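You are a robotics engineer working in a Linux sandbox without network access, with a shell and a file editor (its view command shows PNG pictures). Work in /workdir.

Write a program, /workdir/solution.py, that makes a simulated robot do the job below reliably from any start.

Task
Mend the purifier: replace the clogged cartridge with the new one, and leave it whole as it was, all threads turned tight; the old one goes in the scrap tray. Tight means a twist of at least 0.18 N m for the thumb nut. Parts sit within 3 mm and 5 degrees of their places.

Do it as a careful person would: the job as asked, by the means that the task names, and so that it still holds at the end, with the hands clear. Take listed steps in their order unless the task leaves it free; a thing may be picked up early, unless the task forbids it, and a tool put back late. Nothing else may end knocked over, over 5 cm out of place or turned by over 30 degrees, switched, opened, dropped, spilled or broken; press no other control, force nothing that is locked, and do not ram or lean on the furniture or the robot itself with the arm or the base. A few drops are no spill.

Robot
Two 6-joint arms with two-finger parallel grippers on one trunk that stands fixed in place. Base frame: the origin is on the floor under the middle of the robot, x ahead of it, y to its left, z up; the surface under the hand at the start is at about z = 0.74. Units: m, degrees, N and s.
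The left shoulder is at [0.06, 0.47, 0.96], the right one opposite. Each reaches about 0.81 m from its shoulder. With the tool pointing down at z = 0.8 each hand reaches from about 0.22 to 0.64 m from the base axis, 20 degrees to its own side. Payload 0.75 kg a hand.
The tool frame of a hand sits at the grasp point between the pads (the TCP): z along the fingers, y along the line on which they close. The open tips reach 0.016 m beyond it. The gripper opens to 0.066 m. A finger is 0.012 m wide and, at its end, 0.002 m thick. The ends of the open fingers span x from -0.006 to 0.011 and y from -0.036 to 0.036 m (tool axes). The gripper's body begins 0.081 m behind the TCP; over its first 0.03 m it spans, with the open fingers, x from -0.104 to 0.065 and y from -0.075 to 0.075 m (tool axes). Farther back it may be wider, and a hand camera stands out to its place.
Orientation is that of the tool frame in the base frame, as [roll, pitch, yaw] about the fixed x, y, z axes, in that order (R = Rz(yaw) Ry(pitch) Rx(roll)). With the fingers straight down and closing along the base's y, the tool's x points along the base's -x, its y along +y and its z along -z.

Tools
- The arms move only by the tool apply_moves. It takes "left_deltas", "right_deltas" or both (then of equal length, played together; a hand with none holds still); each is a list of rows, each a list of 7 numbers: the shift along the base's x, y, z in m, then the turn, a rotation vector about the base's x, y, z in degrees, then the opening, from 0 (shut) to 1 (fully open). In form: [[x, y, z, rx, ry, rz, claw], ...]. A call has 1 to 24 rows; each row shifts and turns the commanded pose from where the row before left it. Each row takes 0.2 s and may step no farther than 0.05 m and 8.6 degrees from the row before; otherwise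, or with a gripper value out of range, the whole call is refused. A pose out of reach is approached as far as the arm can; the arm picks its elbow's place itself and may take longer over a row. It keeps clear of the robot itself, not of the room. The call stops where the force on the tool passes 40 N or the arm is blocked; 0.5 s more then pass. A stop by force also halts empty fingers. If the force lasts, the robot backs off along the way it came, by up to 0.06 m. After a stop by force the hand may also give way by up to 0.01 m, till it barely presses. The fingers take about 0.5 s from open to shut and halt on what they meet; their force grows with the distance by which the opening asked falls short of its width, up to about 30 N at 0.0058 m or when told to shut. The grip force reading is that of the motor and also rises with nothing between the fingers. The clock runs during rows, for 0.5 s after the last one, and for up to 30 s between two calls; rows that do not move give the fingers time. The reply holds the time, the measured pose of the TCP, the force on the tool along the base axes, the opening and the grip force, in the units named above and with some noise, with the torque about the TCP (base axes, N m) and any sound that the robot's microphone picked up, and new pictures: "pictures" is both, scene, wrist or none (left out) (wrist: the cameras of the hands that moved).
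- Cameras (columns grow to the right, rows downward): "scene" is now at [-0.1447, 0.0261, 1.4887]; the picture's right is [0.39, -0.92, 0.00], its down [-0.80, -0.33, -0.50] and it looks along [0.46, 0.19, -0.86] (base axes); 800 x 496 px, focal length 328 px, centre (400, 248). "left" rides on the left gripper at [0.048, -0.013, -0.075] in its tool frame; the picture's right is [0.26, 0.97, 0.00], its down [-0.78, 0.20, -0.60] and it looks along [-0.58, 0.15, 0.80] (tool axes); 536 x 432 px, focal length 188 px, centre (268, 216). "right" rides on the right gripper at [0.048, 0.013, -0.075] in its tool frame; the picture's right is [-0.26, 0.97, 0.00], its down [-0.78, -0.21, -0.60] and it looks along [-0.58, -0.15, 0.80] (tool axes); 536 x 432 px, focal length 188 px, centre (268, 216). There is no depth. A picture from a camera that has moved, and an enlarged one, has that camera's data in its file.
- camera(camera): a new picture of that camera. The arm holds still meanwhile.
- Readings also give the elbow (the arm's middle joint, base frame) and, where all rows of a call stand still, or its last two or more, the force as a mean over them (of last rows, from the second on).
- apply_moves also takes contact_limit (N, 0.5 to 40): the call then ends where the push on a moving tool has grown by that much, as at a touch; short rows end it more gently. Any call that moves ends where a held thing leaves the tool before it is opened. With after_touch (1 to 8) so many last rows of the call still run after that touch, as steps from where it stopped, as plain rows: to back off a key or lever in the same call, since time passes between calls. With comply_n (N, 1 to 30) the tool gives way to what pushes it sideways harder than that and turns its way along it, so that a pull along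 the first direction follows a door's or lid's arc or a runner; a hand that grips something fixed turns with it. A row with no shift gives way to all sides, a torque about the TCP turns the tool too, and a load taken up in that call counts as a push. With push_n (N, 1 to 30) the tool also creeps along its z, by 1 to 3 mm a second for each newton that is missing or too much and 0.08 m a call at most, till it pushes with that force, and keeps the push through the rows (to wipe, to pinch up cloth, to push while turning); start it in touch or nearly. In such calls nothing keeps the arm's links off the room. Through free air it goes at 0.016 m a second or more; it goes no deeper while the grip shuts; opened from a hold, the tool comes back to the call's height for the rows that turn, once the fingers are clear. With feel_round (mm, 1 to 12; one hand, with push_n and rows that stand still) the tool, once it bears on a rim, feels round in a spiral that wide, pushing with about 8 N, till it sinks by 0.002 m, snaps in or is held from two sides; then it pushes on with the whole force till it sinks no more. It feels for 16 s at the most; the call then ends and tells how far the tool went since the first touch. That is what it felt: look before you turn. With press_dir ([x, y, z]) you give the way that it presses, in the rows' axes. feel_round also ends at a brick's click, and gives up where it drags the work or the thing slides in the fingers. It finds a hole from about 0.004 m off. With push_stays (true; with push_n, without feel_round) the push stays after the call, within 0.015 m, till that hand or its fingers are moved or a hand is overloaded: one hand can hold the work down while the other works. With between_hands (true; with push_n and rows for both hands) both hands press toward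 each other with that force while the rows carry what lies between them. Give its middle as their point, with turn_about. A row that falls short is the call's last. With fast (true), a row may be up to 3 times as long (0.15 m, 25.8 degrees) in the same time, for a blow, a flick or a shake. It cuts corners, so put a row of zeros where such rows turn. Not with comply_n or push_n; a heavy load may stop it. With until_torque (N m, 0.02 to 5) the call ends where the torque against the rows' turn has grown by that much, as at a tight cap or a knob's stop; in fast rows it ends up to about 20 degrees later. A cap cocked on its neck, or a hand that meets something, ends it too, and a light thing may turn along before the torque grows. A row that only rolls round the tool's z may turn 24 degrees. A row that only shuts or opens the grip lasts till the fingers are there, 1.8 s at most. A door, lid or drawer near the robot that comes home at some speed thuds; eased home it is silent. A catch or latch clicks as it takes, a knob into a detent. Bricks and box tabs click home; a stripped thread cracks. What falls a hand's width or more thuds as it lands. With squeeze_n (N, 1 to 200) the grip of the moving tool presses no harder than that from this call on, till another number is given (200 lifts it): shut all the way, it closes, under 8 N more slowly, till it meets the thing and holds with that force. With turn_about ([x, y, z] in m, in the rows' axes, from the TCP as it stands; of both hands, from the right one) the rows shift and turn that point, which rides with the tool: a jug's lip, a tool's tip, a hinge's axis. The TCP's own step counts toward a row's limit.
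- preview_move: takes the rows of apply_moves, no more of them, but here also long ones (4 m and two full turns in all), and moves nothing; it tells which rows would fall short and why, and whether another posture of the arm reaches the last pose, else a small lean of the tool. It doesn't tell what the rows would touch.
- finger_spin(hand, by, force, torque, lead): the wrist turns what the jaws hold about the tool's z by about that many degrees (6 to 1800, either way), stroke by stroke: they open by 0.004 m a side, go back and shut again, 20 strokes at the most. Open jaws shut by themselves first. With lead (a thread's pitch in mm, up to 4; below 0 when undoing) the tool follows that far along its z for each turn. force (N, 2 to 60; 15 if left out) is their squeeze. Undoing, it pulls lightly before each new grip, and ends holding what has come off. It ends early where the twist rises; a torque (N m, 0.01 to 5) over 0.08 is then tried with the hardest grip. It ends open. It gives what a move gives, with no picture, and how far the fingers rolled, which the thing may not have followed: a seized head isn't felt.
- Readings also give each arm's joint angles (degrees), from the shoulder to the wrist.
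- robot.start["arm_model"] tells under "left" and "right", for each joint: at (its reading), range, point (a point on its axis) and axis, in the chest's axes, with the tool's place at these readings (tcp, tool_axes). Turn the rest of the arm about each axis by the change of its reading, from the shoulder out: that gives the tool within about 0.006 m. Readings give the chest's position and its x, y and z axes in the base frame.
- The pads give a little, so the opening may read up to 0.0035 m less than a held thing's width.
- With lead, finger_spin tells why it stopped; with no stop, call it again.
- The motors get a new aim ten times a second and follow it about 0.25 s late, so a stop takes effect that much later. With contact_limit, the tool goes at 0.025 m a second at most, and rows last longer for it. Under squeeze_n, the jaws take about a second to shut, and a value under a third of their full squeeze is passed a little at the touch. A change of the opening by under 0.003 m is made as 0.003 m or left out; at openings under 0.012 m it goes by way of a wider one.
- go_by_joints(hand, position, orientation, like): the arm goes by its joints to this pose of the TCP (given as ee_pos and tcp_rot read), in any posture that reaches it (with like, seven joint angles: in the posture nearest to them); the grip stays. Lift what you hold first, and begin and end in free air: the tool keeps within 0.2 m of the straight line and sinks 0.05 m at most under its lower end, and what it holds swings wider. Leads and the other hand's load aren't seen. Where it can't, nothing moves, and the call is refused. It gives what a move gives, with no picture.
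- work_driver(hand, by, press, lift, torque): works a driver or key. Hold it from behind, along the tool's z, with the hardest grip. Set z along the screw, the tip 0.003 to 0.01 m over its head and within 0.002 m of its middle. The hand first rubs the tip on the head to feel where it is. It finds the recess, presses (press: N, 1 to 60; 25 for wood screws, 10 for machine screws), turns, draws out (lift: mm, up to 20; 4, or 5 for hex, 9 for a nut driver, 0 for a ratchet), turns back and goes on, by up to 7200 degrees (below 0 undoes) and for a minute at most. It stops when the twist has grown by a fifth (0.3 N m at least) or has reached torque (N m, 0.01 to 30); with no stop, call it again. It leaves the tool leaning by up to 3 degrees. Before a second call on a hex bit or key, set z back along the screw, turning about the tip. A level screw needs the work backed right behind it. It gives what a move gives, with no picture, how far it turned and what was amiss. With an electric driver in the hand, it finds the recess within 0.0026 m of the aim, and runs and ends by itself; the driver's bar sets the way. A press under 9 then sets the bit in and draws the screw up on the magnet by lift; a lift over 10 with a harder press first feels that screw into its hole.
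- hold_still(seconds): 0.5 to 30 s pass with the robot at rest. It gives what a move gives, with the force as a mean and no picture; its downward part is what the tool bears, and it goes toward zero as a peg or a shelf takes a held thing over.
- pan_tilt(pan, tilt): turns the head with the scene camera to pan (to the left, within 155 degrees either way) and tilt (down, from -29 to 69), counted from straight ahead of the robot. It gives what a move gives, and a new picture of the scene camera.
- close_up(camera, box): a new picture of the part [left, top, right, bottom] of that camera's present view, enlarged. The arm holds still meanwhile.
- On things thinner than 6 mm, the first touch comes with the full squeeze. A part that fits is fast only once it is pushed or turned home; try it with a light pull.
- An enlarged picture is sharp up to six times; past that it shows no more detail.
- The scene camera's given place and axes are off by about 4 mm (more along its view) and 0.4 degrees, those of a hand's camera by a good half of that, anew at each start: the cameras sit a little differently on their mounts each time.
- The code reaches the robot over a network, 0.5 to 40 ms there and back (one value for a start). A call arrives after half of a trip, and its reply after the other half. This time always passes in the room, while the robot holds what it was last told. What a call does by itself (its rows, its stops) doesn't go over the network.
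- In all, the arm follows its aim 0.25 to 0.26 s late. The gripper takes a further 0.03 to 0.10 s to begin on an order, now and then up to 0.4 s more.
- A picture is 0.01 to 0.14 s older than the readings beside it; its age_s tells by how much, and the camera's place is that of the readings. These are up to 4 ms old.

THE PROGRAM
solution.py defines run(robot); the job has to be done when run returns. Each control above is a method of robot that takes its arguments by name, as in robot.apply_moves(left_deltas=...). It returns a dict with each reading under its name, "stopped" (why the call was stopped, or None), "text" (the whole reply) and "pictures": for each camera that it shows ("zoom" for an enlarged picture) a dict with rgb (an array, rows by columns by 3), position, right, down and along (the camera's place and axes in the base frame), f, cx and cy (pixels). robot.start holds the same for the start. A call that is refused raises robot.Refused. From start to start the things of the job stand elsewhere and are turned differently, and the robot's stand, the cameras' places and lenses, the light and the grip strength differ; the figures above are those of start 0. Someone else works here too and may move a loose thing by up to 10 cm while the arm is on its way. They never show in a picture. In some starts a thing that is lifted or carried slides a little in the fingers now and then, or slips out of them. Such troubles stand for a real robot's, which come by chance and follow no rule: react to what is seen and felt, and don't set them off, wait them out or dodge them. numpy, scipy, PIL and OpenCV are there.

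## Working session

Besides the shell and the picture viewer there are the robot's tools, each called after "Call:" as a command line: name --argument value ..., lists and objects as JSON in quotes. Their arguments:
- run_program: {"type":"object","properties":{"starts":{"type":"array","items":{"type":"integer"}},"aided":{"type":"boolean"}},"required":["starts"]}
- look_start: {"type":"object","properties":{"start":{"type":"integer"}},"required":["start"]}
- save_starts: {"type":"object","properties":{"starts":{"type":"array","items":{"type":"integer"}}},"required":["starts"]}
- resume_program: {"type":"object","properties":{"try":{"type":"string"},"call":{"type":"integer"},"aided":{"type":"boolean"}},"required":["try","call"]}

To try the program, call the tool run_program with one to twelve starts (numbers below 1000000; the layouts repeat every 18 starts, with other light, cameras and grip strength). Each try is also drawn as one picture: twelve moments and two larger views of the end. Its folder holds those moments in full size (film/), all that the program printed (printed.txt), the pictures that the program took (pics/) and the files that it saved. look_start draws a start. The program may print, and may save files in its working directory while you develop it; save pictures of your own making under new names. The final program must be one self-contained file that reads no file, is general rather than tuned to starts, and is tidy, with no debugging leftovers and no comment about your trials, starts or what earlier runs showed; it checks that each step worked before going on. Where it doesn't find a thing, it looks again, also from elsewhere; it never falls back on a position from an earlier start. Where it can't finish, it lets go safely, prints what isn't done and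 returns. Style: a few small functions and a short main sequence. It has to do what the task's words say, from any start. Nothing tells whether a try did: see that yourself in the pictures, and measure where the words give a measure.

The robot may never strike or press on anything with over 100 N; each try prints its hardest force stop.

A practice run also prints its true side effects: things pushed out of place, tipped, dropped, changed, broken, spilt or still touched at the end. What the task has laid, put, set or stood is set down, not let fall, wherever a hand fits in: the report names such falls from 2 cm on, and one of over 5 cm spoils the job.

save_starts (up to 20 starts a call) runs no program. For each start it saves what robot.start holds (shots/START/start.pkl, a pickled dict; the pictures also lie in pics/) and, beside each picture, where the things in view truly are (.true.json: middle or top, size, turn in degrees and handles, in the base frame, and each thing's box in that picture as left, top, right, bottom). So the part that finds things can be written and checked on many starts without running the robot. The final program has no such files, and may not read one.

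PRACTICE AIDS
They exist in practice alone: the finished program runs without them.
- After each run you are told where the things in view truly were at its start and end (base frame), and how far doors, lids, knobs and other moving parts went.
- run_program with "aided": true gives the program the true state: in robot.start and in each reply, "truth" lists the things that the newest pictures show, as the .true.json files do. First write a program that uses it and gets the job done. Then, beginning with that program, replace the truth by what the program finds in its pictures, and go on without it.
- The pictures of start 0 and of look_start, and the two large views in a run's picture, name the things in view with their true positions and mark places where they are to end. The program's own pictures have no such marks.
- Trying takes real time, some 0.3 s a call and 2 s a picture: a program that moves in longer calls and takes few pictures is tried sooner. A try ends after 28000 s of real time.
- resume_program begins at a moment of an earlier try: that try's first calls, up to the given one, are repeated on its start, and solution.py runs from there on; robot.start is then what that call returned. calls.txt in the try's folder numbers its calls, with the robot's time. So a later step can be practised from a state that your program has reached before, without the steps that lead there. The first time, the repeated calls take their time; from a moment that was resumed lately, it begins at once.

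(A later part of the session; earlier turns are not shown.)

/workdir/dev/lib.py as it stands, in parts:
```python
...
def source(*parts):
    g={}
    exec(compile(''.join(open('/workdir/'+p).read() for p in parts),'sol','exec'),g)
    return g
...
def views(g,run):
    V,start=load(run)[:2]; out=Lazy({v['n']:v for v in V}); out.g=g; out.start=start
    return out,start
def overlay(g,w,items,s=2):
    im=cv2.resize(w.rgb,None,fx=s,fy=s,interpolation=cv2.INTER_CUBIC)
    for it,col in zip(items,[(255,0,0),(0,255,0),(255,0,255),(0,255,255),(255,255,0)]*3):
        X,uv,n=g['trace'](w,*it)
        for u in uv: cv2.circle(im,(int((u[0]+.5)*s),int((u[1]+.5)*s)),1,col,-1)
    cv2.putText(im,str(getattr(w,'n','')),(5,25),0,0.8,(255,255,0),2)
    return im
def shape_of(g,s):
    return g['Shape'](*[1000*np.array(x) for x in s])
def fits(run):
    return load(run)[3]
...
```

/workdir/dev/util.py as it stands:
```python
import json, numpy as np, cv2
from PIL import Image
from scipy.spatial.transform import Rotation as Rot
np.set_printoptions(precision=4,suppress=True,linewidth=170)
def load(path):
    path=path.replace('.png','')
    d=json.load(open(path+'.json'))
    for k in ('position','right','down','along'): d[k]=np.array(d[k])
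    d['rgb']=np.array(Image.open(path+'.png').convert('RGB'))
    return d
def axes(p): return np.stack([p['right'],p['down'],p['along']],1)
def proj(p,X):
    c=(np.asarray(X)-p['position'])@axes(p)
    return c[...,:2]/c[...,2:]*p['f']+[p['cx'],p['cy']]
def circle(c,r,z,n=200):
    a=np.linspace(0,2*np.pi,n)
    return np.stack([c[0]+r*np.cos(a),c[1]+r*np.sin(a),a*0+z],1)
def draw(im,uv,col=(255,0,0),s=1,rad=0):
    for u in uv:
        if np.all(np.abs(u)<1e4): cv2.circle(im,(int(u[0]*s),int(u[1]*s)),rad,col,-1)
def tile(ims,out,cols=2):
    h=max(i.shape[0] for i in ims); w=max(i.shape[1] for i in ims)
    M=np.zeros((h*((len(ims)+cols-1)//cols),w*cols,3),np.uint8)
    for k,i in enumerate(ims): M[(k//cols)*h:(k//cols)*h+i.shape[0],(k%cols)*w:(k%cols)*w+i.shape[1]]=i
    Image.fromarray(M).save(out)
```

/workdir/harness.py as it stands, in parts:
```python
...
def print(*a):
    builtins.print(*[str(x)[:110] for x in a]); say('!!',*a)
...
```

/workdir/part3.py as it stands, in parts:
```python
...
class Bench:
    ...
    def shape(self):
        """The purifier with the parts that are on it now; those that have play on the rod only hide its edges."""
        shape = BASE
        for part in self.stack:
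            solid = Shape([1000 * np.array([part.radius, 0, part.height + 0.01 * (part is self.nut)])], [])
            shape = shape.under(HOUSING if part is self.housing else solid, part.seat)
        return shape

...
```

```bash
cd /workdir; ls runs/026_start152; grep -n "hand_over" runs/026_start152/out.txt | head -20; cat dev/lib.py; cat dev/log.sh; cat dev/ed.py
```

```text
calls.txt
film
film.png
out.txt
pics
printed.txt
solution.py
views.pkl
171:> hand_over  left
195:> hand_over  right
539:> hand_over  left
556:> hand_over  left
586:> hand_over  left
637:> hand_over  left
688:> hand_over  left
718:> hand_over  left
769:> hand_over  left
import sys, pickle, numpy as np, cv2
sys.path.insert(0,'/workdir/dev')
from util import tile
np.set_printoptions(precision=4,suppress=True,linewidth=170)
def source(*parts):
    g={}
    exec(compile(''.join(open('/workdir/'+p).read() for p in parts),'sol','exec'),g)
    return g
class Fake:
    def __init__(s,start): s.start=start
class Lazy(dict):
    def __getitem__(s,n):
        v=dict.__getitem__(s,n); g=s.g
        a=g['Arm'](Fake(s.start),v['side']); a.offsets=v['offsets']; a.eye=v['eye']; a.eye_axes=v.get('eye_axes',a.eye_axes); a.read=v['read']; a.width=v['width']
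        w=g['View'](a,v['pic']); w.truth=v['truth']; w.n=v['n']; return w
_C={}
def load(run):
    if run not in _C: _C.clear(); _C[run]=pickle.load(open('/workdir/runs/'+run+'/views.pkl',"rb"))
    return _C[run]
def views(g,run):
    V,start=load(run)[:2]; out=Lazy({v['n']:v for v in V}); out.g=g; out.start=start
    return out,start
def overlay(g,w,items,s=2):
    im=cv2.resize(w.rgb,None,fx=s,fy=s,interpolation=cv2.INTER_CUBIC)
    for it,col in zip(items,[(255,0,0),(0,255,0),(255,0,255),(0,255,255),(255,255,0)]*3):
        X,uv,n=g['trace'](w,*it)
        for u in uv: cv2.circle(im,(int((u[0]+.5)*s),int((u[1]+.5)*s)),1,col,-1)
    cv2.putText(im,str(getattr(w,'n','')),(5,25),0,0.8,(255,255,0),2)
    return im
def shape_of(g,s):
    return g['Shape'](*[1000*np.array(x) for x in s])
def fits(run):
    return load(run)[3]
def shrunk(g,w,k):
    import copy
    v=copy.copy(w); v.rgb=cv2.resize(w.rgb,None,fx=1/k,fy=1/k,interpolation=cv2.INTER_AREA); v.f=w.f/k; v.centre=(w.centre+.5)/k-.5
    v.log=np.log(cv2.GaussianBlur(v.rgb.astype(np.float32),(0,0),1.0)+15); v.slopes=[cv2.Sobel(v.log,-1,*o)/8 for o in ((1,0),(0,1))]
    return v
#!/bin/bash
# log.sh RUN FROM TO
sed -n "$2,$3p" /workdir/runs/$1/out.txt | grep -v -E '^   #[0-9]+ (close_up|camera) *$' | sed -E 's/np.float64//g; s/ +$//; s/, /,/g; s/^ +//; s/purifier base/pb/g; s/thumb nut/nut/g' | cut -c1-${4:-200}
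def sub(path, old, new, n=1):
    s=open(path).read(); assert s.count(old)==n,(path,old[:60],s.count(old)); open(path,'w').write(s.replace(old,new))
def cut(path, start, end, new):
    s=open(path).read(); a=s.index(start); b=s.index(end,a) if end else len(s); open(path,'w').write(s[:a]+new+s[b:])
```

```bash
cd /workdir; dev/log.sh 026_start152 505 640 230; echo ......; tail -45 runs/026_start152/out.txt | cut -c1-230
```

```text
> lower left
#326 t=442.9 l p=[291.5,186.9,49.4] F=[-0.2,-0.2,2.2] Mz=0.01 j4=117.2 j7=-0.4 w=0.0322
#327 t=443.8 l p=[291.5,187.1,46.2] F=[-0.1,0.2,2.1] Mz=0.04 j4=117.3 j7=-0.4 w=0.0322
#328 t=444.8 l p=[291.7,187.1,43.9] F=[1.3,-0.4,1.2] Mz=0.01 j4=117.4 j7=-0.4 w=0.0322
#329 t=445.7 l p=[290.7,187.4,42.0] F=[-2.3,1.3,2.0] Mz=-0.01 j4=117.4 j7=-0.3 w=0.0322
#330 t=446.6 l p=[292.0,187.1,40.1] F=[-1.7,2.6,4.3] Mz=0.0 j4=117.4 j7=-0.4 w=0.0322
#331 t=447.5 l p=[292.1,187.0,40.1] F=[-1.2,3.4,7.0] Mz=0.03 j4=117.4 j7=-0.4 w=0.0322
< lower (0.1,[290.5,188.9,21.7],[2.5,0.1,18.2])
#332 t=448.4 l p=[292.1,186.9,40.1] F=[-0.3,1.4,3.1] Mz=-0.02 j4=117.4 j7=-0.4 w=0.0322
#333 t=449.3 l p=[292.1,186.8,40.0] F=[-1.0,1.3,0.0] Mz=-0.06 j4=117.4 j7=-0.4 w=0.0503 {'squeeze_n': 200}
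#334 t=451.4 l p=[291.4,186.8,85.9] F=[-0.2,-0.6,-3.0] Mz=-0.02 j4=116.1 j7=-0.7 w=0.0503
fit@335 q=0.90 moved=[-0.9,-0.4,0.9] at=[289.7,188.6,22.8] axis=[0.4,-0.5,1000.0]
> pick  left clogged cartridge
#336 t=452.2 l p=[291.8,186.7,86.5] F=[1.6,-1.5,-1.8] Mz=-0.01 j4=116.1 j7=-0.7 w=0.0562 {'squeeze_n': 200}
#337 t=453.9 l p=[290.2,187.4,183.7] F=[0.5,0.5,-3.3] Mz=0.04 j4=109.6 j7=-0.5 w=0.0562
#338 t=454.7 l p=[290.2,187.3,183.9] F=[0.3,-0.1,-1.5] Mz=-0.01 j4=109.6 j7=-0.5 w=0.0562 {'position': [0.2855623692441858,0.1967745817883924,0.9296111773764243],'like': [51.8,6.3,0.0,109.6,-2.6,67.4,-0.5],'orientation': [177.6642
#339 t=458.6 l p=[427.4,92.0,183.6] F=[-4.4,4.2,-1.4] Mz=0.02 j4=60.4 j7=-89.7 w=0.0562
fit@340 q=0.88 moved=[0.6,0.2,0.4] at=[432.0,95.2,0.4] axis=[-0.4,0.1,1000.0]
#341 t=460.2 l p=[430.1,92.9,118.3] F=[0.5,-0.4,1.5] Mz=-0.01 j4=66.8 j7=-90.1 w=0.0562
fit@342 q=0.81 moved=[0.1,0.3,-0.2] at=[432.1,95.5,0.2] axis=[-0.3,0.7,1000.0]
#343 t=461.6 l p=[429.9,93.3,101.5] F=[0.1,-0.6,2.2] Mz=0.0 j4=68.1 j7=-90.1 w=0.0562
#344 t=462.9 l p=[430.2,93.7,89.8] F=[1.3,-0.5,1.4] Mz=0.02 j4=68.8 j7=-90.1 w=0.0562
#345 t=463.8 l p=[430.4,93.6,83.6] F=[0.0,0.3,1.8] Mz=0.04 j4=68.8 j7=-90.1 w=0.0562
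#346 t=464.7 l p=[430.6,93.5,85.3] F=[-3.3,4.1,0.4] Mz=-0.01 j4=68.3 j7=-90.1 w=0.0562
#347 t=465.6 l p=[430.6,93.5,85.2] F=[-2.2,2.1,0.8] Mz=0.01 j4=68.3 j7=-90.0 w=0.0562
#348 t=466.5 l p=[430.6,93.4,85.2] F=[-2.4,2.2,-0.1] Mz=0.02 j4=68.3 j7=-90.0 w=0.0562
> take  left clogged cartridge
#349 t=468.0 l p=[430.2,93.8,85.1] F=[-3.3,3.0,1.4] Mz=0.0 j4=68.1 j7=-90.0 w=0.0374 {'squeeze_n': 200}
< take ([2.4,0.5,54.9],[2.6,-10.9,-999.9])
#350 t=471.9 l p=[428.9,95.3,201.9] F=[0.7,-1.5,-2.6] Mz=-0.01 j4=57.7 j7=-90.5 w=0.0374
> scrap  clogged cartridge
> hand_over  left
#351 t=472.6 r p=[277.9,-340.9,325.0] F=[0.5,0.0,-0.4] Mz=0.01 j4=110.7 j7=29.2 w=0.0659 {'squeeze_n': 200}
#352 t=473.9 l p=[427.3,96.8,215.2] F=[0.7,-1.2,-2.5] Mz=-0.03 j4=56.0 j7=-90.5 w=0.0374
#353 t=474.6 l p=[428.0,96.4,215.0] F=[3.1,-3.0,1.9] Mz=0.05 j4=56.1 j7=-90.5 w=0.0374 {'position': [0.41996945093220917,0.10456816103211147,0.9638808539963257],'like': [46.4,36.6,0.0,56.0,-2.5,91.8,-90.5],'orientation': [-177.101
#354 t=480.0 l p=[324.3,33.1,280.7] F=[2.9,-2.7,-2.8] Mz=-0.12 j4=110.3 j7=-57.1 w=0.0377
#355 t=481.7 l p=[312.3,25.3,290.3] F=[2.8,-2.6,-2.2] Mz=-0.13 j4=119.1 j7=-53.4 w=0.0377
#356 t=487.0 r p=[309.5,-133.8,286.3] F=[3.6,1.6,-2.2] Mz=0.1 j4=133.9 j7=36.1 w=0.0659
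fit@357 q=0.53 moved=[-2.9,40.3,-3.0] at=[306.9,70.7,287.4] axis=[6.1,-995.5,94.5]
#358 t=489.2 r p=[307.4,-45.5,289.7] F=[-2.3,-2.5,0.6] Mz=0.13 j4=121.4 j7=42.6 w=0.0659
fit@359 q=0.38 moved=[-0.1,1.7,-9.6] at=[306.8,72.4,277.8] axis=[-17.3,-988.0,153.5]
!! Mishap: the right hand does not see the clogged cartridge that it is to take
> back_off  left
> back_off  right
#360 t=491.1 r p=[308.6,-94.8,296.3] F=[3.0,3.7,-1.4] Mz=-0.12 j4=127.6 j7=43.9 w=0.0659
> scrap  clogged cartridge
> hand_over  left
#361 t=491.8 r p=[308.4,-95.0,295.4] F=[1.4,0.5,-1.5] Mz=0.08 j4=127.6 j7=43.9 w=0.0659 {'position': [0.28516617464030347,-0.0876711271513424,1.0344316293347868],'like': [37.3,4.6,0.0,127.6,106.3,61.1,43.9],'orientation': [156.697
#362 t=497.2 r p=[278.2,-340.8,324.7] F=[2.5,0.5,1.6] Mz=0.01 j4=110.4 j7=29.4 w=0.0659
#363 t=497.9 r p=[278.2,-340.8,324.7] F=[2.4,1.6,1.2] Mz=-0.01 j4=110.5 j7=29.4 w=0.0659 {'squeeze_n': 200}
#364 t=498.8 l p=[312.0,25.3,288.5] F=[0.6,-0.2,0.7] Mz=-0.07 j4=119.3 j7=-53.9 w=0.0377
#365 t=504.1 r p=[308.1,-134.1,285.5] F=[2.4,0.9,-1.2] Mz=0.08 j4=133.9 j7=36.1 w=0.0659
fit@366 q=0.51 moved=[-2.6,24.2,-3.1] at=[306.9,54.5,285.5] axis=[-3.0,-994.0,109.6]
#367 t=506.4 r p=[305.7,-62.3,289.6] F=[-2.4,-3.2,-0.2] Mz=0.11 j4=124.4 j7=42.7 w=0.0659
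fit@368 q=0.38 moved=[-2.3,0.5,-1.0] at=[304.6,55.0,284.5] axis=[32.6,-992.3,119.8]
!! Mishap: the right hand does not see the clogged cartridge that it is to take
> back_off  left
> back_off  right
#369 t=508.6 r p=[305.7,-110.5,296.9] F=[2.5,3.0,-1.6] Mz=-0.14 j4=130.2 j7=44.4 w=0.0659
> find  purifier
#370 t=509.4 r p=[305.4,-110.5,296.2] F=[2.1,1.2,-3.0] Mz=0.06 j4=130.2 j7=44.4 w=0.0659 {'position': [0.2827869797233484,-0.10338109193335565,1.0348193877399987],'like': [35.5,2.1,0.0,130.2,105.1,61.5,44.4],'orientation': [159.07
#371 t=514.7 r p=[278.2,-340.1,323.5] F=[2.3,2.6,0.6] Mz=0.0 j4=110.7 j7=29.4 w=0.0659
#372 t=515.4 l p=[311.0,25.3,285.9] F=[0.7,0.4,-1.3] Mz=0.02 j4=119.5 j7=-53.9 w=0.0377 {'position': [0.2903079994372936,0.02268455597181851,1.0394515049275943],'like': [45.1,15.1,0.0,119.3,121.5,63.4,-53.9],'orientation': [-87.89
#373 t=520.9 l p=[419.5,109.6,308.1] F=[5.9,-6.7,2.4] Mz=-0.01 j4=41.9 j7=-0.6 w=0.0377
#374 t=521.9 l p=[419.2,109.4,308.5] F=[6.9,-6.5,2.3] Mz=-0.01 j4=42.0 j7=-0.5 w=0.0377
fit@376 q=0.26 moved=[6.5,-13.1,12.5] at=[156.5,-118.1,18.5] axis=[4.6,8.9,999.9]
fit@377 q=0.66 moved=[-13.5,-9.9,-4.6] at=[431.5,95.1,1.4] axis=[-7.3,-12.4,999.9]
< find (array([0.4315,0.0951,0.7414]),array([-0.0073,-0.0124, 0.9999]),False,[])
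> scrap  clogged cartridge
> hand_over  left
#380 t=524.3 r p=[277.7,-340.4,323.0] F=[1.6,1.6,1.4] Mz=-0.03 j4=110.8 j7=29.4 w=0.0659 {'squeeze_n': 200}    cpu=1.8
#381 t=525.0 l p=[419.2,109.4,308.1] F=[3.8,-4.3,2.3] Mz=-0.01 j4=42.2 j7=-0.5 w=0.0377 {'position': [0.41068962946267895,0.1181258274103478,1.0567646914942377],'like': [46.1,34.3,0.0,42.0,-2.6,107.4,-0.5],'orientation': [177.5070
#382 t=530.4 l p=[312.9,25.4,290.3] F=[2.7,-2.3,-3.0] Mz=-0.14 j4=119.0 j7=-53.4 w=0.0377
#383 t=531.3 l p=[312.9,25.5,290.3] F=[3.3,-2.7,-2.6] Mz=-0.1 j4=119.0 j7=-53.4 w=0.0377
#384 t=536.6 r p=[310.4,-133.8,286.3] F=[3.9,1.2,-2.9] Mz=0.11 j4=133.6 j7=36.2 w=0.0659
fit@385 q=0.47 moved=[2.4,40.2,-15.6] at=[312.8,70.8,274.8] axis=[65.6,-997.8,-7.2]
#386 t=538.9 r p=[322.2,-44.7,266.7] F=[-2.2,-4.9,1.2] Mz=0.15 j4=119.0 j7=36.6 w=0.0659
fit@387 q=0.38 moved=[-5.9,-0.9,5.2] at=[306.9,69.9,280.0] axis=[68.8,-995.8,59.7]
!! Mishap: the right hand does not see the clogged cartridge that it is to take
> back_off  left
> back_off  right
#388 t=540.8 r p=[325.2,-93.2,267.1] F=[3.0,2.3,-2.9] Mz=-0.1 j4=125.1 j7=36.1 w=0.0659
> find  purifier
#389 t=541.5 r p=[325.0,-93.2,266.6] F=[0.5,-0.5,-1.8] Mz=0.07 j4=125.1 j7=36.1 w=0.0659 {'position': [0.30022096043259583,-0.08525425247585783,1.0060499419040456],'like': [34.8,15.0,0.0,125.1,109.4,71.9,36.1],'orientation': [122.
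#390 t=546.8 r p=[279.1,-340.2,325.7] F=[2.9,1.3,2.4] Mz=-0.01 j4=110.1 j7=29.5 w=0.0659
#391 t=547.5 l p=[312.4,26.1,291.2] F=[-1.9,1.9,-0.2] Mz=0.02 j4=119.2 j7=-53.5 w=0.0377 {'position': [0.2911834172639083,0.023011630302109287,1.041057393975843],'like': [45.0,15.0,0.0,119.0,121.0,63.3,-53.4],'orientation': [-88.0
#392 t=552.9 l p=[418.0,109.2,306.8] F=[6.6,-7.3,3.1] Mz=-0.06 j4=42.4 j7=-0.4 w=0.0377
#393 t=553.8 l p=[418.0,109.3,307.0] F=[6.6,-6.8,2.5] Mz=-0.02 j4=42.5 j7=-0.4 w=0.0377
fit@395 q=0.25 moved=[-1.4,10.6,-13.4] at=[148.6,-89.4,-7.4] axis=[31.7,-17.1,999.4]
fit@396 q=0.58 moved=[-13.7,-10.9,-7.2] at=[431.3,94.1,-1.2] axis=[-10.0,20.5,999.7]
fit@397 q=0.19 moved=[2.8,0.2,-25.2] at=[532.8,380.2,-19.2] axis=[62.8,28.1,997.6]
fit@398 q=0.19 moved=[8.2,23.6,-13.2] at=[523.2,-11.4,-7.2] axis=[18.0,5.0,999.8]
#399 t=558.1 l p=[418.3,109.1,305.8] F=[3.6,-3.8,2.5] Mz=0.0 j4=43.0 j7=-0.4 w=0.0377 {'position': [0.4095173012868954,0.11799703422151195,1.0553495643946853],'like': [46.1,34.2,0.0,42.5,-2.4,107.3,-0.4],'orientation': [177.707849
#400 t=560.8 l p=[310.4,99.3,319.6] F=[3.2,-5.4,1.2] Mz=0.02 j4=66.5 j7=55.6 w=0.0377
fit@402 q=0.23 moved=[-33.3,10.9,21.2] at=[381.7,140.9,27.2] axis=[-19.8,2.6,999.8]
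fit@403 q=0.35 moved=[33.2,5.8,5.6] at=[508.2,-359.2,11.6] axis=[0.3,-2.7,1000.0]
fit@404 q=0.27 moved=[-6.3,-6.5,-13.7] at=[143.7,203.5,-7.7] axis=[16.4,12.3,999.8]
fit@405 q=0.25 moved=[-10.0,-21.9,-8.8] at=[145.0,168.1,-2.8] axis=[13.6,-7.7,999.9]
#406 t=565.1 l p=[310.2,99.5,320.2] F=[0.6,0.3,-0.6] Mz=0.02 j4=66.5 j7=55.6 w=0.0377 {'position': [0.3047344510486367,0.11035693123307286,1.0669513882081314],'like': [57.0,18.0,0.0,66.5,-2.7,99.2,55.6],'orientation': [176.8430471
#407 t=567.0 l p=[359.9,219.5,323.7] F=[2.6,-3.4,1.0] Mz=0.05 j4=90.5 j7=44.3 w=0.0377
fit@409 q=0.82 moved=[10.5,-6.0,-6.5] at=[430.5,94.0,-0.5] axis=[5.4,3.3,1000.0]
< find (array([0.4305,0.094 ,0.7395]),array([0.0054,0.0033,1.    ]),False,[])
> scrap  clogged cartridge
> hand_over  left
#413 t=569.1 r p=[277.9,-340.9,325.3] F=[0.9,0.7,0.7] Mz=0.02 j4=110.4 j7=29.5 w=0.0659 {'squeeze_n': 200}
#414 t=569.8 l p=[360.1,219.4,323.8] F=[1.8,-3.3,1.4] Mz=0.04 j4=90.6 j7=44.3 w=0.0377 {'position': [0.35310275016634013,0.2295924168170239,1.0697151885483724],'like': [44.8,0.2,0.0,90.5,-10.5,84.4,44.3],'orientation': [176.851466
#415 t=575.1 l p=[311.8,24.7,291.0] F=[2.7,-3.3,-2.4] Mz=-0.09 j4=118.9 j7=-53.4 w=0.0377
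......
   #490 close_up 
      fit@487 q=0.24 moved=[-31.7, 6.3, 20.4] at=[373.3, 136.3, 26.4] axis=[-10.0, 10.3, 999.9]
      fit@488 q=0.25 moved=[-3.1, -12.5, -2.7] at=[146.9, 192.5, 3.3] axis=[11.5, -5.6, 999.9]
      fit@489 q=0.32 moved=[32.5, 3.2, 5.6] at=[507.5, -361.8, 11.6] axis=[11.4, 3.2, 999.9]
      fit@490 q=0.25 moved=[-12.6, -24.3, 3.6] at=[147.4, 145.7, 9.6] axis=[0.6, -4.7, 1000.0]
   #491 t=687.0 l p=[309.1, 101.1, 319.9] F=[-0.1, -1.0, -0.6] Mz=0.0 j4=67.4 j7=55.6 w=0.0374 {'position': [0.3034452995376228, 0.1123398575557584, 1.0666141117007018], 'like': [57.0, 17.3, 0.0, 67.5, -2.6, 98.7, 55.6], 'orientat
   #492 t=688.9 l p=[359.4, 220.4, 321.7] F=[3.2, -3.0, 0.9] Mz=0.03 j4=91.1 j7=44.3 w=0.0374     
   #493 camera 
   #494 close_up 
   #495 close_up 
   #496 close_up 
      fit@494 q=0.24 moved=[-6.1, -9.3, -26.1] at=[538.9, 240.7, -20.1] axis=[-18.6, -6.2, 999.8]
      fit@495 q=0.83 moved=[10.4, -5.7, -6.4] at=[430.4, 94.3, -0.4] axis=[3.4, 2.2, 1000.0]
< find (array([0.4304, 0.0943, 0.7396]), array([0.0034, 0.0022, 1.    ]), False, [])
> scrap  clogged cartridge
> hand_over  left
   #497 t=691.7 r p=[278.6, -342.2, 323.1] F=[0.8, 1.0, -0.3] Mz=0.03 j4=110.9 j7=29.2 w=0.0659 {'squeeze_n': 200}    cpu=2.2
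   #498 t=692.4 l p=[359.5, 220.4, 321.8] F=[2.4, -3.4, 1.5] Mz=0.02 j4=91.2 j7=44.3 w=0.0374 {'position': [0.3526396638552017, 0.2305552532750345, 1.0676980124220303], 'like': [44.8, 0.0, 0.0, 91.1, -10.5, 84.0, 44.3], 'orientati
   #499 t=697.8 l p=[311.9, 25.0, 289.7] F=[2.8, -3.2, -3.2] Mz=-0.08 j4=119.0 j7=-53.5 w=0.0374     
   #500 t=698.9 l p=[312.3, 25.3, 290.2] F=[3.5, -2.6, -2.5] Mz=-0.12 j4=119.1 j7=-53.5 w=0.0374     
   #501 t=704.2 r p=[308.0, -134.2, 286.2] F=[3.2, 1.1, -1.2] Mz=0.11 j4=134.0 j7=36.1 w=0.0659     
   #502 close_up 
      fit@502 q=0.57 moved=[-8.9, 19.9, -1.3] at=[300.9, 50.3, 289.0] axis=[44.1, -994.3, 97.2]
   #503 t=706.6 r p=[304.6, -63.0, 293.1] F=[-2.5, -3.1, 0.5] Mz=0.07 j4=122.9 j7=44.8 w=0.0659     
   #504 close_up 
      fit@504 q=0.35 moved=[0.8, 0.1, -8.9] at=[301.7, 50.5, 280.1] axis=[48.5, -990.9, 125.6]
!! Mishap: the right hand does not see the clogged cartridge that it is to take
!! Not done: put the clogged cartridge in the scrap tray; put the new cartridge on; put the centring ring on; put the carbon block on; put the housing with its lid on; start the thumb nut on its thread; turn the thumb nut tight
> back_off  left
> free_spot  left clogged cartridge 
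< free_spot (array([0.31, 0.1 , 0.74]), np.float64(0.0))
> lay  left  
   #505 t=708.2 l p=[312.0, 25.8, 289.7] F=[0.3, -0.6, -3.3] Mz=-0.06 j4=119.2 j7=-53.4 w=0.0374 {'position': [0.29058590600659145, 0.022808856767849495, 1.0409592688887725], 'like': [45.1, 14.9, 0.0, 119.1, 121.0, 63.2, -53.5], '
   #506 t=710.2 l p=[311.7, 42.5, 272.3] F=[-0.8, 0.8, -0.6] Mz=0.02 j4=103.5 j7=-41.1 w=0.0  stopped in row 5 (left hand): the held thing left the tool; the commanded pose is now the measured one  [('heard', 'thud')] 
!! Mishap: the clogged cartridge slipped out of the fingers
> back_off  left
   #507 t=711.1 l p=[311.8, 42.5, 272.4] F=[-0.2, 0.0, 0.1] Mz=0.0 j4=103.5 j7=-41.1 w=0.0     
   #508 t=712.2 l p=[311.8, 42.4, 272.4] F=[0.3, 0.5, 0.3] Mz=0.04 j4=103.5 j7=-41.2 w=0.0559 {'squeeze_n': 200}    
   #509 t=713.9 l p=[330.9, 87.0, 282.2] F=[3.7, -3.1, -1.9] Mz=0.13 j4=105.3 j7=-41.3 w=0.0559     
   #510 t=714.7 l p=[330.7, 87.1, 282.0] F=[0.5, -0.5, -0.4] Mz=-0.02 j4=105.3 j7=-41.3 w=0.0559 {'position': [0.31089099268711273, 0.08937350308753012, 1.0265723904493476], 'like': [31.3, 18.2, 0.0, 105.3, 81.3, 80.5, -41.3], 'or
   #511 t=719.4 l p=[280.0, 340.9, 324.4] F=[2.7, -1.1, 1.8] Mz=0.03 j4=110.5 j7=29.9 w=0.0559     
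> back_off  right
   #512 t=721.5 r p=[306.2, -112.9, 301.7] F=[3.0, 2.5, -1.1] Mz=-0.14 j4=128.5 j7=46.3 w=0.0659     
   #513 t=722.2 r p=[305.9, -113.1, 301.5] F=[1.4, 0.2, -1.7] Mz=0.06 j4=128.5 j7=46.3 w=0.0659 {'position': [0.2834017022273999, -0.10624955479960396, 1.038931816158196], 'like': [33.9, 3.0, 0.0, 128.5, 101.9, 65.2, 46.3], 'orien
   #514 t=727.6 r p=[278.9, -341.0, 325.4] F=[2.0, 1.2, 1.4] Mz=0.01 j4=110.2 j7=29.4 w=0.0659     
```

View /workdir/runs/026_start152/film.png

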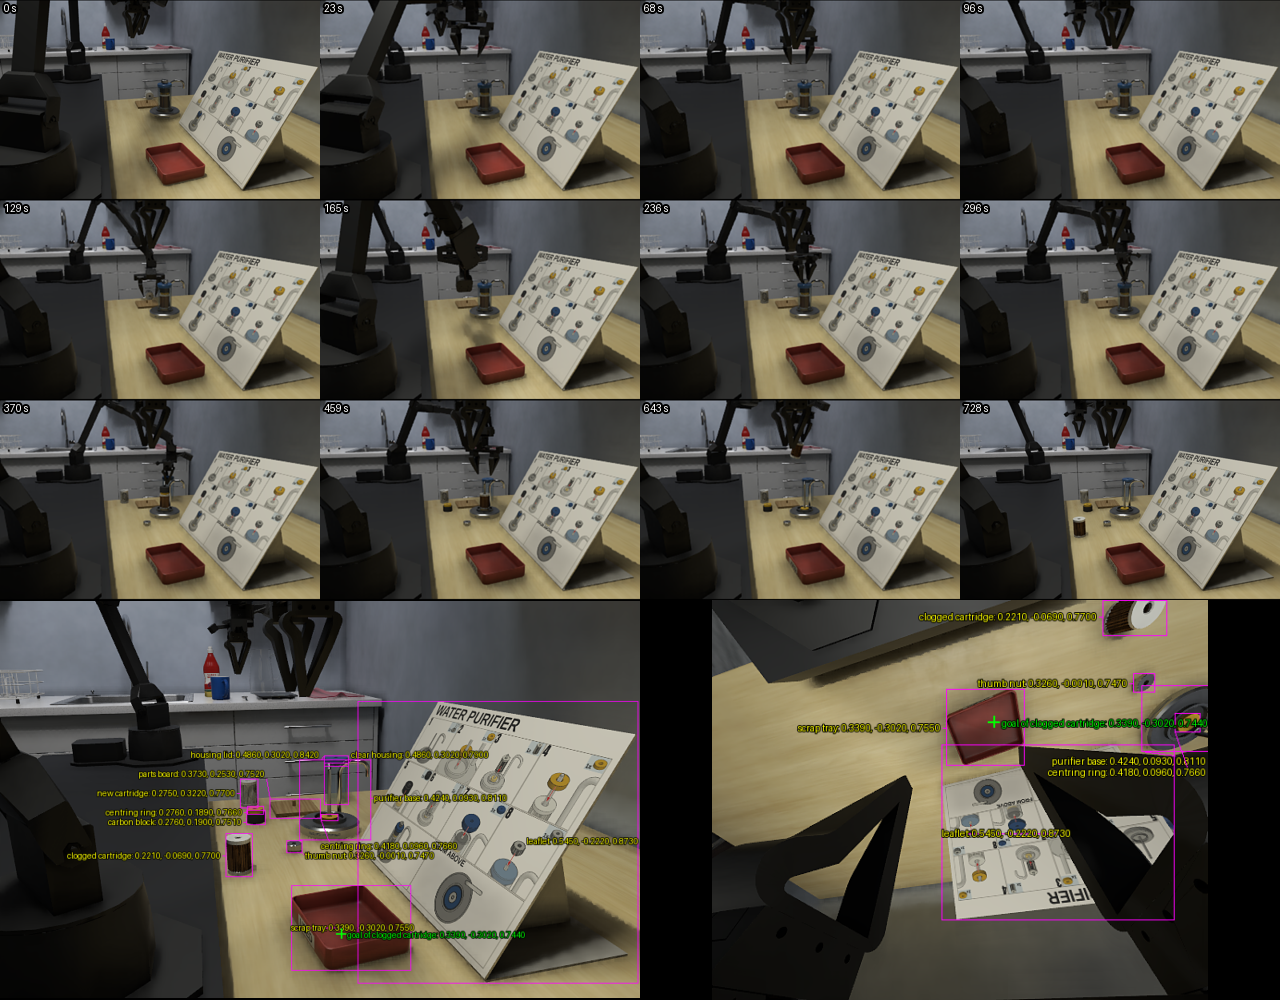

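```bash
cd /workdir/dev; cat util.py; cat > v152.py <<'E'
from lib import *
g=source('part1.py','part2.py','part3.py')
run='026_start152'
V,start=views(g,run); F=fits(run)
ims=[]
for f in F:
    if f['n'] in (357,359,366,368,385,387):
        w=V[f['n']]; s=shape_of(g,f['shape'])
        print(f['n'],f['out'][0],f['p'],f['out'][1],[ (t['name'],t.get('centre'),t.get('tilt'),t.get('yaw')) for t in w.truth if 'clog' in t['name']])
        ims.append(overlay(g,w,[(s,f['p'],f['R']),(s,*f['out'][1:])],1.2))
cv2.imwrite('/tmp/a.png',cv2.cvtColor(tile(ims,3),cv2.COLOR_RGB2BGR)) if False else None
h=min(i.shape[0] for i in ims); w_=min(i.shape[1] for i in ims)
ims=[i[:h,:w_] for i in ims]
cv2.imwrite('/tmp/a.png',cv2.cvtColor(np.vstack([np.hstack(ims[:3]),np.hstack(ims[3:])]),cv2.COLOR_RGB2BGR))
E
python v152.py
```

```text
import json, numpy as np, cv2
from PIL import Image
from scipy.spatial.transform import Rotation as Rot
np.set_printoptions(precision=4,suppress=True,linewidth=170)
def load(path):
    path=path.replace('.png','')
    d=json.load(open(path+'.json'))
    for k in ('position','right','down','along'): d[k]=np.array(d[k])
    d['rgb']=np.array(Image.open(path+'.png').convert('RGB'))
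    return d
def axes(p): return np.stack([p['right'],p['down'],p['along']],1)
def proj(p,X):
    c=(np.asarray(X)-p['position'])@axes(p)
    return c[...,:2]/c[...,2:]*p['f']+[p['cx'],p['cy']]
def circle(c,r,z,n=200):
    a=np.linspace(0,2*np.pi,n)
    return np.stack([c[0]+r*np.cos(a),c[1]+r*np.sin(a),a*0+z],1)
def draw(im,uv,col=(255,0,0),s=1,rad=0):
    for u in uv:
        if np.all(np.abs(u)<1e4): cv2.circle(im,(int(u[0]*s),int(u[1]*s)),rad,col,-1)
def tile(ims,out,cols=2):
    h=max(i.shape[0] for i in ims); w=max(i.shape[1] for i in ims)
    M=np.zeros((h*((len(ims)+cols-1)//cols),w*cols,3),np.uint8)
    for k,i in enumerate(ims): M[(k//cols)*h:(k//cols)*h+i.shape[0],(k%cols)*w:(k%cols)*w+i.shape[1]]=i
    Image.fromarray(M).save(out)
357 0.5321259109634716 [0.3098 0.0304 1.0304] [0.3069 0.0707 1.0274] [('clogged cartridge', [0.282, -0.006, 1.029], 89, 153.0)]
359 0.38178795542591776 [0.3069 0.0707 1.0274] [0.3068 0.0724 1.0178] [('clogged cartridge', [0.281, -0.006, 1.029], 89, 153.0)]
366 0.5076242223201275 [0.3095 0.0303 1.0286] [0.3069 0.0545 1.0255] [('clogged cartridge', [0.281, -0.006, 1.026], 89, 154.0)]
368 0.37809615780880057 [0.3069 0.0545 1.0255] [0.3046 0.055  1.0245] [('clogged cartridge', [0.281, -0.006, 1.026], 89, 154.0)]
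385 0.4749700084130117 [0.3104 0.0306 1.0304] [0.3128 0.0708 1.0148] [('clogged cartridge', [0.282, -0.006, 1.029], 89, 154.0)]
387 0.3798807071797557 [0.3128 0.0708 1.0148] [0.3069 0.0699 1.02  ] [('clogged cartridge', [0.286, -0.003, 1.029], 89, 153.0)]
```

View /tmp/a.png

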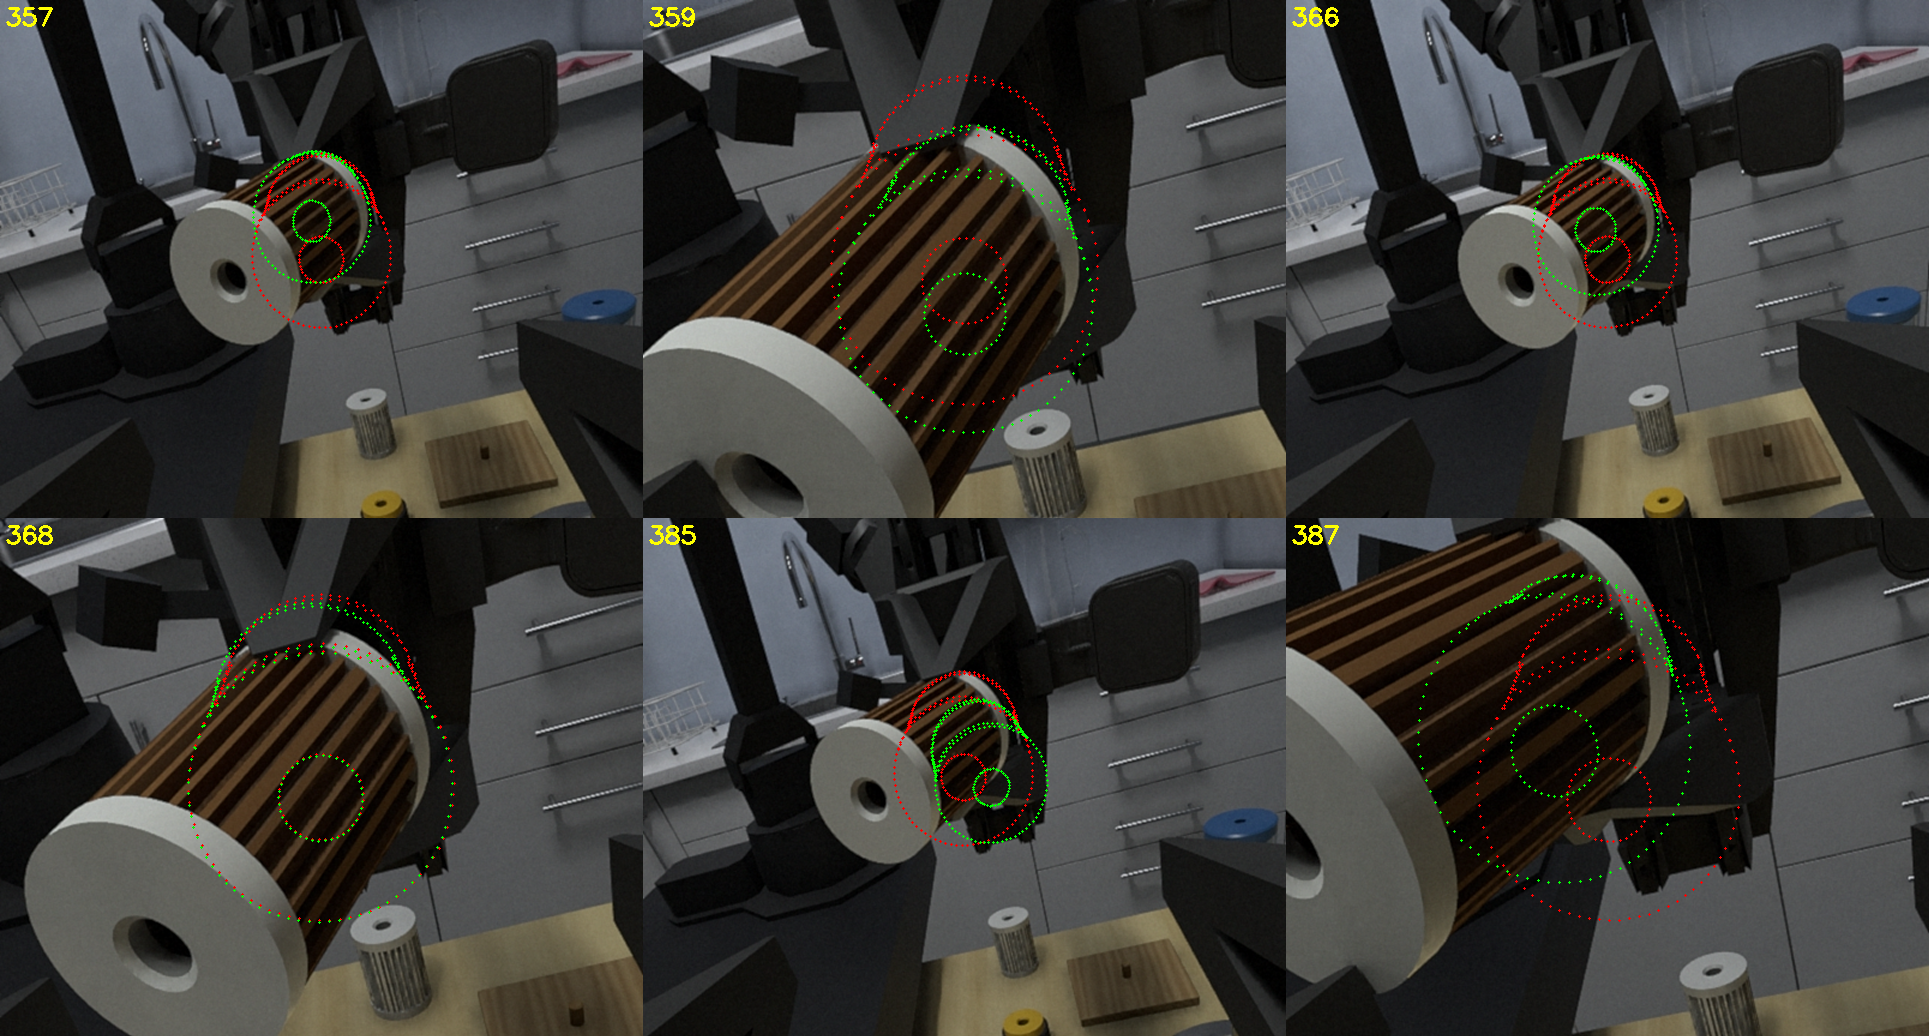

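```bash
cd /workdir/dev; cat > slides.py <<'E'
import re,glob,numpy as np
for f in sorted(glob.glob('/workdir/runs/02[0-6]_*/out.txt')+glob.glob('/workdir/runs/01[0-9]_*/out.txt')):
    last=None; name=''; qs=[]
    for i,l in enumerate(open(f)):
        if l.startswith('> take'): name=l[6:].strip()
        if 'fit@' in l: qs.append(re.search(r'q=([\d.]+)',l).group(1))
        if l.startswith('< take') or l.startswith('< see_held'):
            v=np.array([float(x) for x in re.findall(r'-?\d+\.\d+',l)])
            if l.startswith('< see_held') and last is not None and len(v)==6:
                ang=np.degrees(np.arccos(np.clip(v[3:]@last[3:]/1e6,-1,1)))
                d=v[:3]-last[:3]
                if ang>3 or np.linalg.norm(d)>3.5 or float(qs[-1])<0.5: print(f.split('/')[-2],i+1,name,d.round(1),round(ang,1),qs[-2:])
            last=v if len(v)==6 else None
E
python slides.py; grep -c slipped ../runs/02[0-6]_*/printed.txt | grep -v ':0'
```

```text
012_start109 300 left new cartridge [ -1.7   0.1 -36.1] 0.9 ['0.63', '0.63']
012_start109 478 right clogged cartridge [-0.5 -0.8  0.1] 0.5 ['0.62', '0.47']
012_start110 176 right new cartridge [-0.8  1.9  0.4] 1.5 ['0.59', '0.46']
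012_start110 308 right new cartridge [ -4.5  -1.6 -39.2] 1.7 ['0.56', '0.58']
012_start110 859 right housing with its lid [0. 0. 0.] 0.6 ['0.60', '0.37']
012_start111 446 right clogged cartridge [-4.2 -0.2  0.6] 2.8 ['0.62', '0.69']
012_start114 207 right new cartridge [-3.4 -0.4  2. ] 1.3 ['0.62', '0.60']
012_start114 358 right new cartridge [ -1.5   0.1 -39. ] 0.0 ['0.54', '0.61']
012_start114 686 right centring ring [0. 0. 0.] 0.0 ['0.60', '0.34']
012_start114 701 right centring ring [0. 0. 0.] 0.0 ['0.61', '0.35']
012_start114 720 right centring ring [0. 0. 0.] 0.0 ['0.60', '0.35']
012_start114 734 right centring ring [0. 0. 0.] 0.0 ['0.59', '0.32']
012_start114 749 right centring ring [0. 0. 0.] 0.0 ['0.60', '0.33']
012_start114 761 right centring ring [0. 0. 0.] 0.0 ['0.61', '0.34']
012_start114 772 right centring ring [0. 0. 0.] 0.0 ['0.60', '0.33']
012_start114 783 right centring ring [0. 0. 0.] 0.0 ['0.61', '0.30']
012_start114 795 right centring ring [0. 0. 0.] 0.0 ['0.60', '0.34']
012_start114 939 right housing with its lid [-3.   0.6 -1.8] 1.9 ['0.59', '0.56']
012_start114 951 right housing with its lid [ 2.9 -0.9  2.1] 1.7 ['0.60', '0.76']
012_start115 539 left centring ring [0. 0. 0.] 0.0 ['0.66', '0.41']
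012_start115 554 left centring ring [0. 0. 0.] 0.0 ['0.67', '0.33']
012_start117 362 right new cartridge [ -3.6   0.6 -34.1] 1.7 ['0.53', '0.61']
012_start117 891 right housing with its lid [0. 0. 0.] 0.0 ['0.48', '0.38']
012_start118 565 right clogged cartridge [-1.1 -0.8  0.3] 2.3 ['0.65', '0.45']
014_start120 403 right clogged cartridge [-4.  -0.6  0.5] 2.1 ['0.69', '0.61']
014_start123 201 left new cartridge [-2.8  0.7  2. ] 2.5 ['0.68', '0.63']
014_start123 343 left new cartridge [ -5.3   0.2 -30.2] 2.2 ['0.62', '0.61']
014_start124 302 left new cartridge [ -0.1  -0.3 -30.3] 1.2 ['0.61', '0.56']
014_start124 529 left new cartridge [ 1.4 -0.3  5.4] 1.5 ['0.70', '0.65']
014_start125 833 left thumb nut [-0.7  0.3  1. ] 0.0 ['0.78', '0.47']
014_start127 323 left new cartridge [ -4.4  -0.1 -34.3] 1.3 ['0.57', '0.60']
014_start127 508 right clogged cartridge [-3.3 -1.1  0.4] 2.1 ['0.68', '0.53']
014_start128 316 right new cartridge [ -1.    0.8 -31.4] 2.2 ['0.56', '0.59']
014_start130 314 left new cartridge [ -2.5  -0.1 -27.1] 1.3 ['0.50', '0.60']
014_start134 327 left new cartridge [ -3.   -1.  -37.1] 1.8 ['0.61', '0.57']
014_start135 145 right new cartridge [-2.8 -1.4  1.6] 2.2 ['0.72', '0.68']
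014_start135 284 right new cartridge [ -1.    1.2 -33.9] 2.0 ['0.59', '0.59']
014_start135 813 right thumb nut [ 0.9 -0.1 -0.6] 0.7 ['0.75', '0.43']
014_start135 847 right thumb nut [0. 0. 0.] 0.7 ['0.74', '0.41']
014_start135 878 right thumb nut [0.5 0.3 2.9] 0.6 ['0.74', '0.43']
014_start135 911 right thumb nut [0. 0. 0.] 0.5 ['0.75', '0.40']
014_start135 943 right thumb nut [0. 0. 0.] 0.5 ['0.76', '0.41']
014_start135 975 right thumb nut [0. 0. 0.] 0.5 ['0.76', '0.41']
014_start135 1010 right thumb nut [0. 0. 0.] 0.5 ['0.76', '0.38']
014_start135 1043 right thumb nut [0. 0. 0.] 0.5 ['0.74', '0.41']
014_start135 1074 right thumb nut [0. 0. 0.] 0.5 ['0.75', '0.38']
014_start135 1104 right thumb nut [0. 0. 0.] 0.5 ['0.73', '0.42']
019_start126 1005 left housing with its lid [ 0.5  0.1 -1. ] 0.3 ['0.80', '0.43']
019_start132 322 right new cartridge [  0.1  -0.3 -33.3] 1.0 ['0.56', '0.56']
019_start133 850 left thumb nut [ 1.3  0.  -3.6] 0.0 ['0.54', '0.58']
019_start134 383 left new cartridge [  0.   -0.1 -33.7] 1.6 ['0.64', '0.58']
019_start138 859 left thumb nut [1.5 0.2 4.2] 0.0 ['0.55', '0.60']
019_start141 393 left new cartridge [ -2.2  -0.8 -31.1] 1.9 ['0.61', '0.60']
020_start117 324 right new cartridge [ -1.1   0.4 -32.2] 2.1 ['0.60', '0.61']
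020_start139 449 right clogged cartridge [-3.6  0.1  1. ] 2.6 ['0.68', '0.72']
020_start139 496 left new cartridge [0.4 1.  3.4] 1.0 ['0.76', '0.63']
020_start139 793 left thumb nut [ 1.2  0.3 -4.4] 0.0 ['0.51', '0.61']
020_start142 206 left new cartridge [-3.7  0.9  2.4] 2.4 ['0.68', '0.67']
020_start142 367 left new cartridge [  2.2  -0.7 -34.6] 3.0 ['0.61', '0.62']
020_start143 475 right clogged cartridge [-3.3 -1.1 -0.6] 1.9 ['0.76', '0.56']
020_start145 342 left new cartridge [ -1.2   0.2 -32.5] 1.9 ['0.58', '0.56']
020_start146 366 right new cartridge [ -1.8   0.5 -32.8] 1.9 ['0.59', '0.66']
021_start148 350 left new cartridge [ -1.1  -0.4 -37.5] 2.1 ['0.62', '0.58']
021_start148 591 right clogged cartridge [-3.4 -1.6  4. ] 2.0 ['0.64', '0.51']
021_start150 314 right new cartridge [ -2.1   0.2 -33.7] 0.0 ['0.52', '0.55']
021_start150 590 right clogged cartridge [ 3.  -0.7  2.4] 0.6 ['0.71', '0.53']
021_start150 1027 right thumb nut [ 0.3  0.  -0.4] 0.0 ['0.70', '0.46']
021_start156 490 left new cartridge [-3.3  1.   1. ] 1.9 ['0.74', '0.58']
021_start159 390 left new cartridge [ -3.2  -0.2 -33.1] 0.5 ['0.46', '0.53']
021_start160 366 left new cartridge [  0.2  -0.2 -33.4] 2.4 ['0.61', '0.66']
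021_start162 991 left thumb nut [ 0.2  0.  -0.4] 0.0 ['0.74', '0.47']
021_start162 1026 left thumb nut [ 0.1 -0.1 -0.5] 0.0 ['0.74', '0.49']
021_start162 1060 left thumb nut [-0.7  0.2  0. ] 0.0 ['0.73', '0.47']
021_start162 1095 left thumb nut [ 0.5 -0.2 -0.8] 0.0 ['0.73', '0.48']
021_start163 362 left new cartridge [ -1.6  -0.4 -33.4] 1.8 ['0.55', '0.61']
022_start186 161 right new cartridge [-3.3 -0.2  1.8] 1.3 ['0.72', '0.66']
022_start186 675 right thumb nut [ 1.9 -0.2 -4.5] 0.0 ['0.46', '0.57']
022_start188 223 left new cartridge [-2.6  0.5  2.7] 2.3 ['0.69', '0.66']
022_start188 904 left thumb nut [-1.8  0.3  3.2] 0.0 ['0.55', '0.57']
024_start182 210 right new cartridge [-3.4 -0.9  2.1] 1.6 ['0.61', '0.67']
024_start184 196 left new cartridge [-2.2  0.1  3.2] 2.1 ['0.69', '0.66']
024_start189 413 right thumb nut [-10.1  -0.1   0.3] 0.0 ['0.59', '0.66']
025_start148 363 left new cartridge [ -1.5  -0.4 -31.3] 1.0 ['0.61', '0.57']
025_start150 171 right new cartridge [-3.4 -0.9  0.6] 1.0 ['0.67', '0.60']
025_start150 329 right new cartridge [ -2.3   0.2 -34.8] 0.4 ['0.54', '0.55']
025_start150 509 right clogged cartridge [1.7 0.6 3.9] 1.6 ['0.68', '0.52']
025_start152 474 left new cartridge [  0.9  -0.1 -33. ] 1.7 ['0.58', '0.54']
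025_start152 517 left housing with its lid [-6.4 -0.7 19.1] 3.5 ['0.33', '0.75']
025_start163 356 left new cartridge [ -5.1  -0.4 -32.8] 1.2 ['0.58', '0.62']
025_start164 212 right new cartridge [-2.8 -1.7  2.1] 2.5 ['0.68', '0.62']
025_start164 372 right new cartridge [ -0.3   1.1 -35.4] 2.6 ['0.58', '0.62']
025_start171 328 right new cartridge [ -0.2  -0.7 -32. ] 0.6 ['0.56', '0.59']
025_start171 1462 right housing with its lid [0. 0. 0.] 0.0 ['0.41', '0.44']
025_start171 1474 right housing with its lid [ 2.1  2.9 -3.6] 1.1 ['0.80', '0.44']
025_start171 1488 right housing with its lid [0. 0. 0.] 0.7 ['0.41', '0.44']
025_start171 1502 right housing with its lid [0. 0. 0.] 0.7 ['0.41', '0.43']
025_start171 1519 right housing with its lid [0. 0. 0.] 0.7 ['0.40', '0.48']
025_start171 1533 right housing with its lid [2.6 1.8 0.4] 1.5 ['0.78', '0.42']
025_start171 1546 right housing with its lid [0. 0. 0.] 0.6 ['0.40', '0.47']
025_start171 1563 right housing with its lid [ 1.5 -0.3 -1. ] 2.3 ['0.77', '0.42']
025_start171 1575 right housing with its lid [-1.4 -4.9 -1.9] 2.4 ['0.80', '0.45']
025_start171 1589 right housing with its lid [-0.8  0.2  5.5] 1.2 ['0.78', '0.49']
025_start171 1601 right housing with its lid [3.1 2.6 0.5] 1.1 ['0.76', '0.43']
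025_start171 1613 right housing with its lid [-2.  -2.8  2.8] 1.1 ['0.77', '0.43']
025_start175 822 left thumb nut [ 0.3  0.3 -4.2] 0.0 ['0.51', '0.61']
025_start177 402 left new cartridge [ -0.9  -0.2 -30.9] 2.0 ['0.62', '0.61']
025_start177 769 left centring ring [-1.   0.4  2.6] 0.0 ['0.89', '0.43']
025_start178 352 left new cartridge [ -0.2   0.2 -33.6] 1.8 ['0.58', '0.58']
026_start152 380 left new cartridge [ -0.3  -0.8 -33.6] 2.1 ['0.61', '0.56']
026_start164 364 right new cartridge [ -3.1   1.  -35. ] 2.0 ['0.58', '0.61']
026_start168 319 right new cartridge [ -2.3   0.  -36.1] 0.5 ['0.57', '0.54']
026_start168 966 right housing with its lid [-2.4 -0.5  4.7] 2.1 ['0.70', '0.73']
026_start171 320 right new cartridge [ -3.2  -0.3 -33.8] 0.8 ['0.57', '0.59']
026_start171 389 right housing with its lid [0.5 0.2 5.2] 0.6 ['0.79', '0.74']
026_start172 322 left housing with its lid [1.  0.1 5.5] 1.0 ['0.74', '0.79']
../runs/020_start155/printed.txt:1
../runs/021_start148/printed.txt:1
../runs/021_start152/printed.txt:1
../runs/021_start162/printed.txt:1
../runs/022_start180/printed.txt:1
../runs/022_start181/printed.txt:6
../runs/022_start182/printed.txt:2
../runs/022_start183/printed.txt:1
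../runs/022_start184/printed.txt:2
../runs/022_start186/printed.txt:3
../runs/022_start188/printed.txt:4
../runs/022_start189/printed.txt:2
../runs/022_start194/printed.txt:3
../runs/022_start196/printed.txt:1
../runs/025_start152/printed.txt:1
../runs/025_start162/printed.txt:1
../runs/025_start167/printed.txt:2
../runs/026_start152/printed.txt:1
../runs/026_start171/printed.txt:1
../runs/026_start172/printed.txt:1
```

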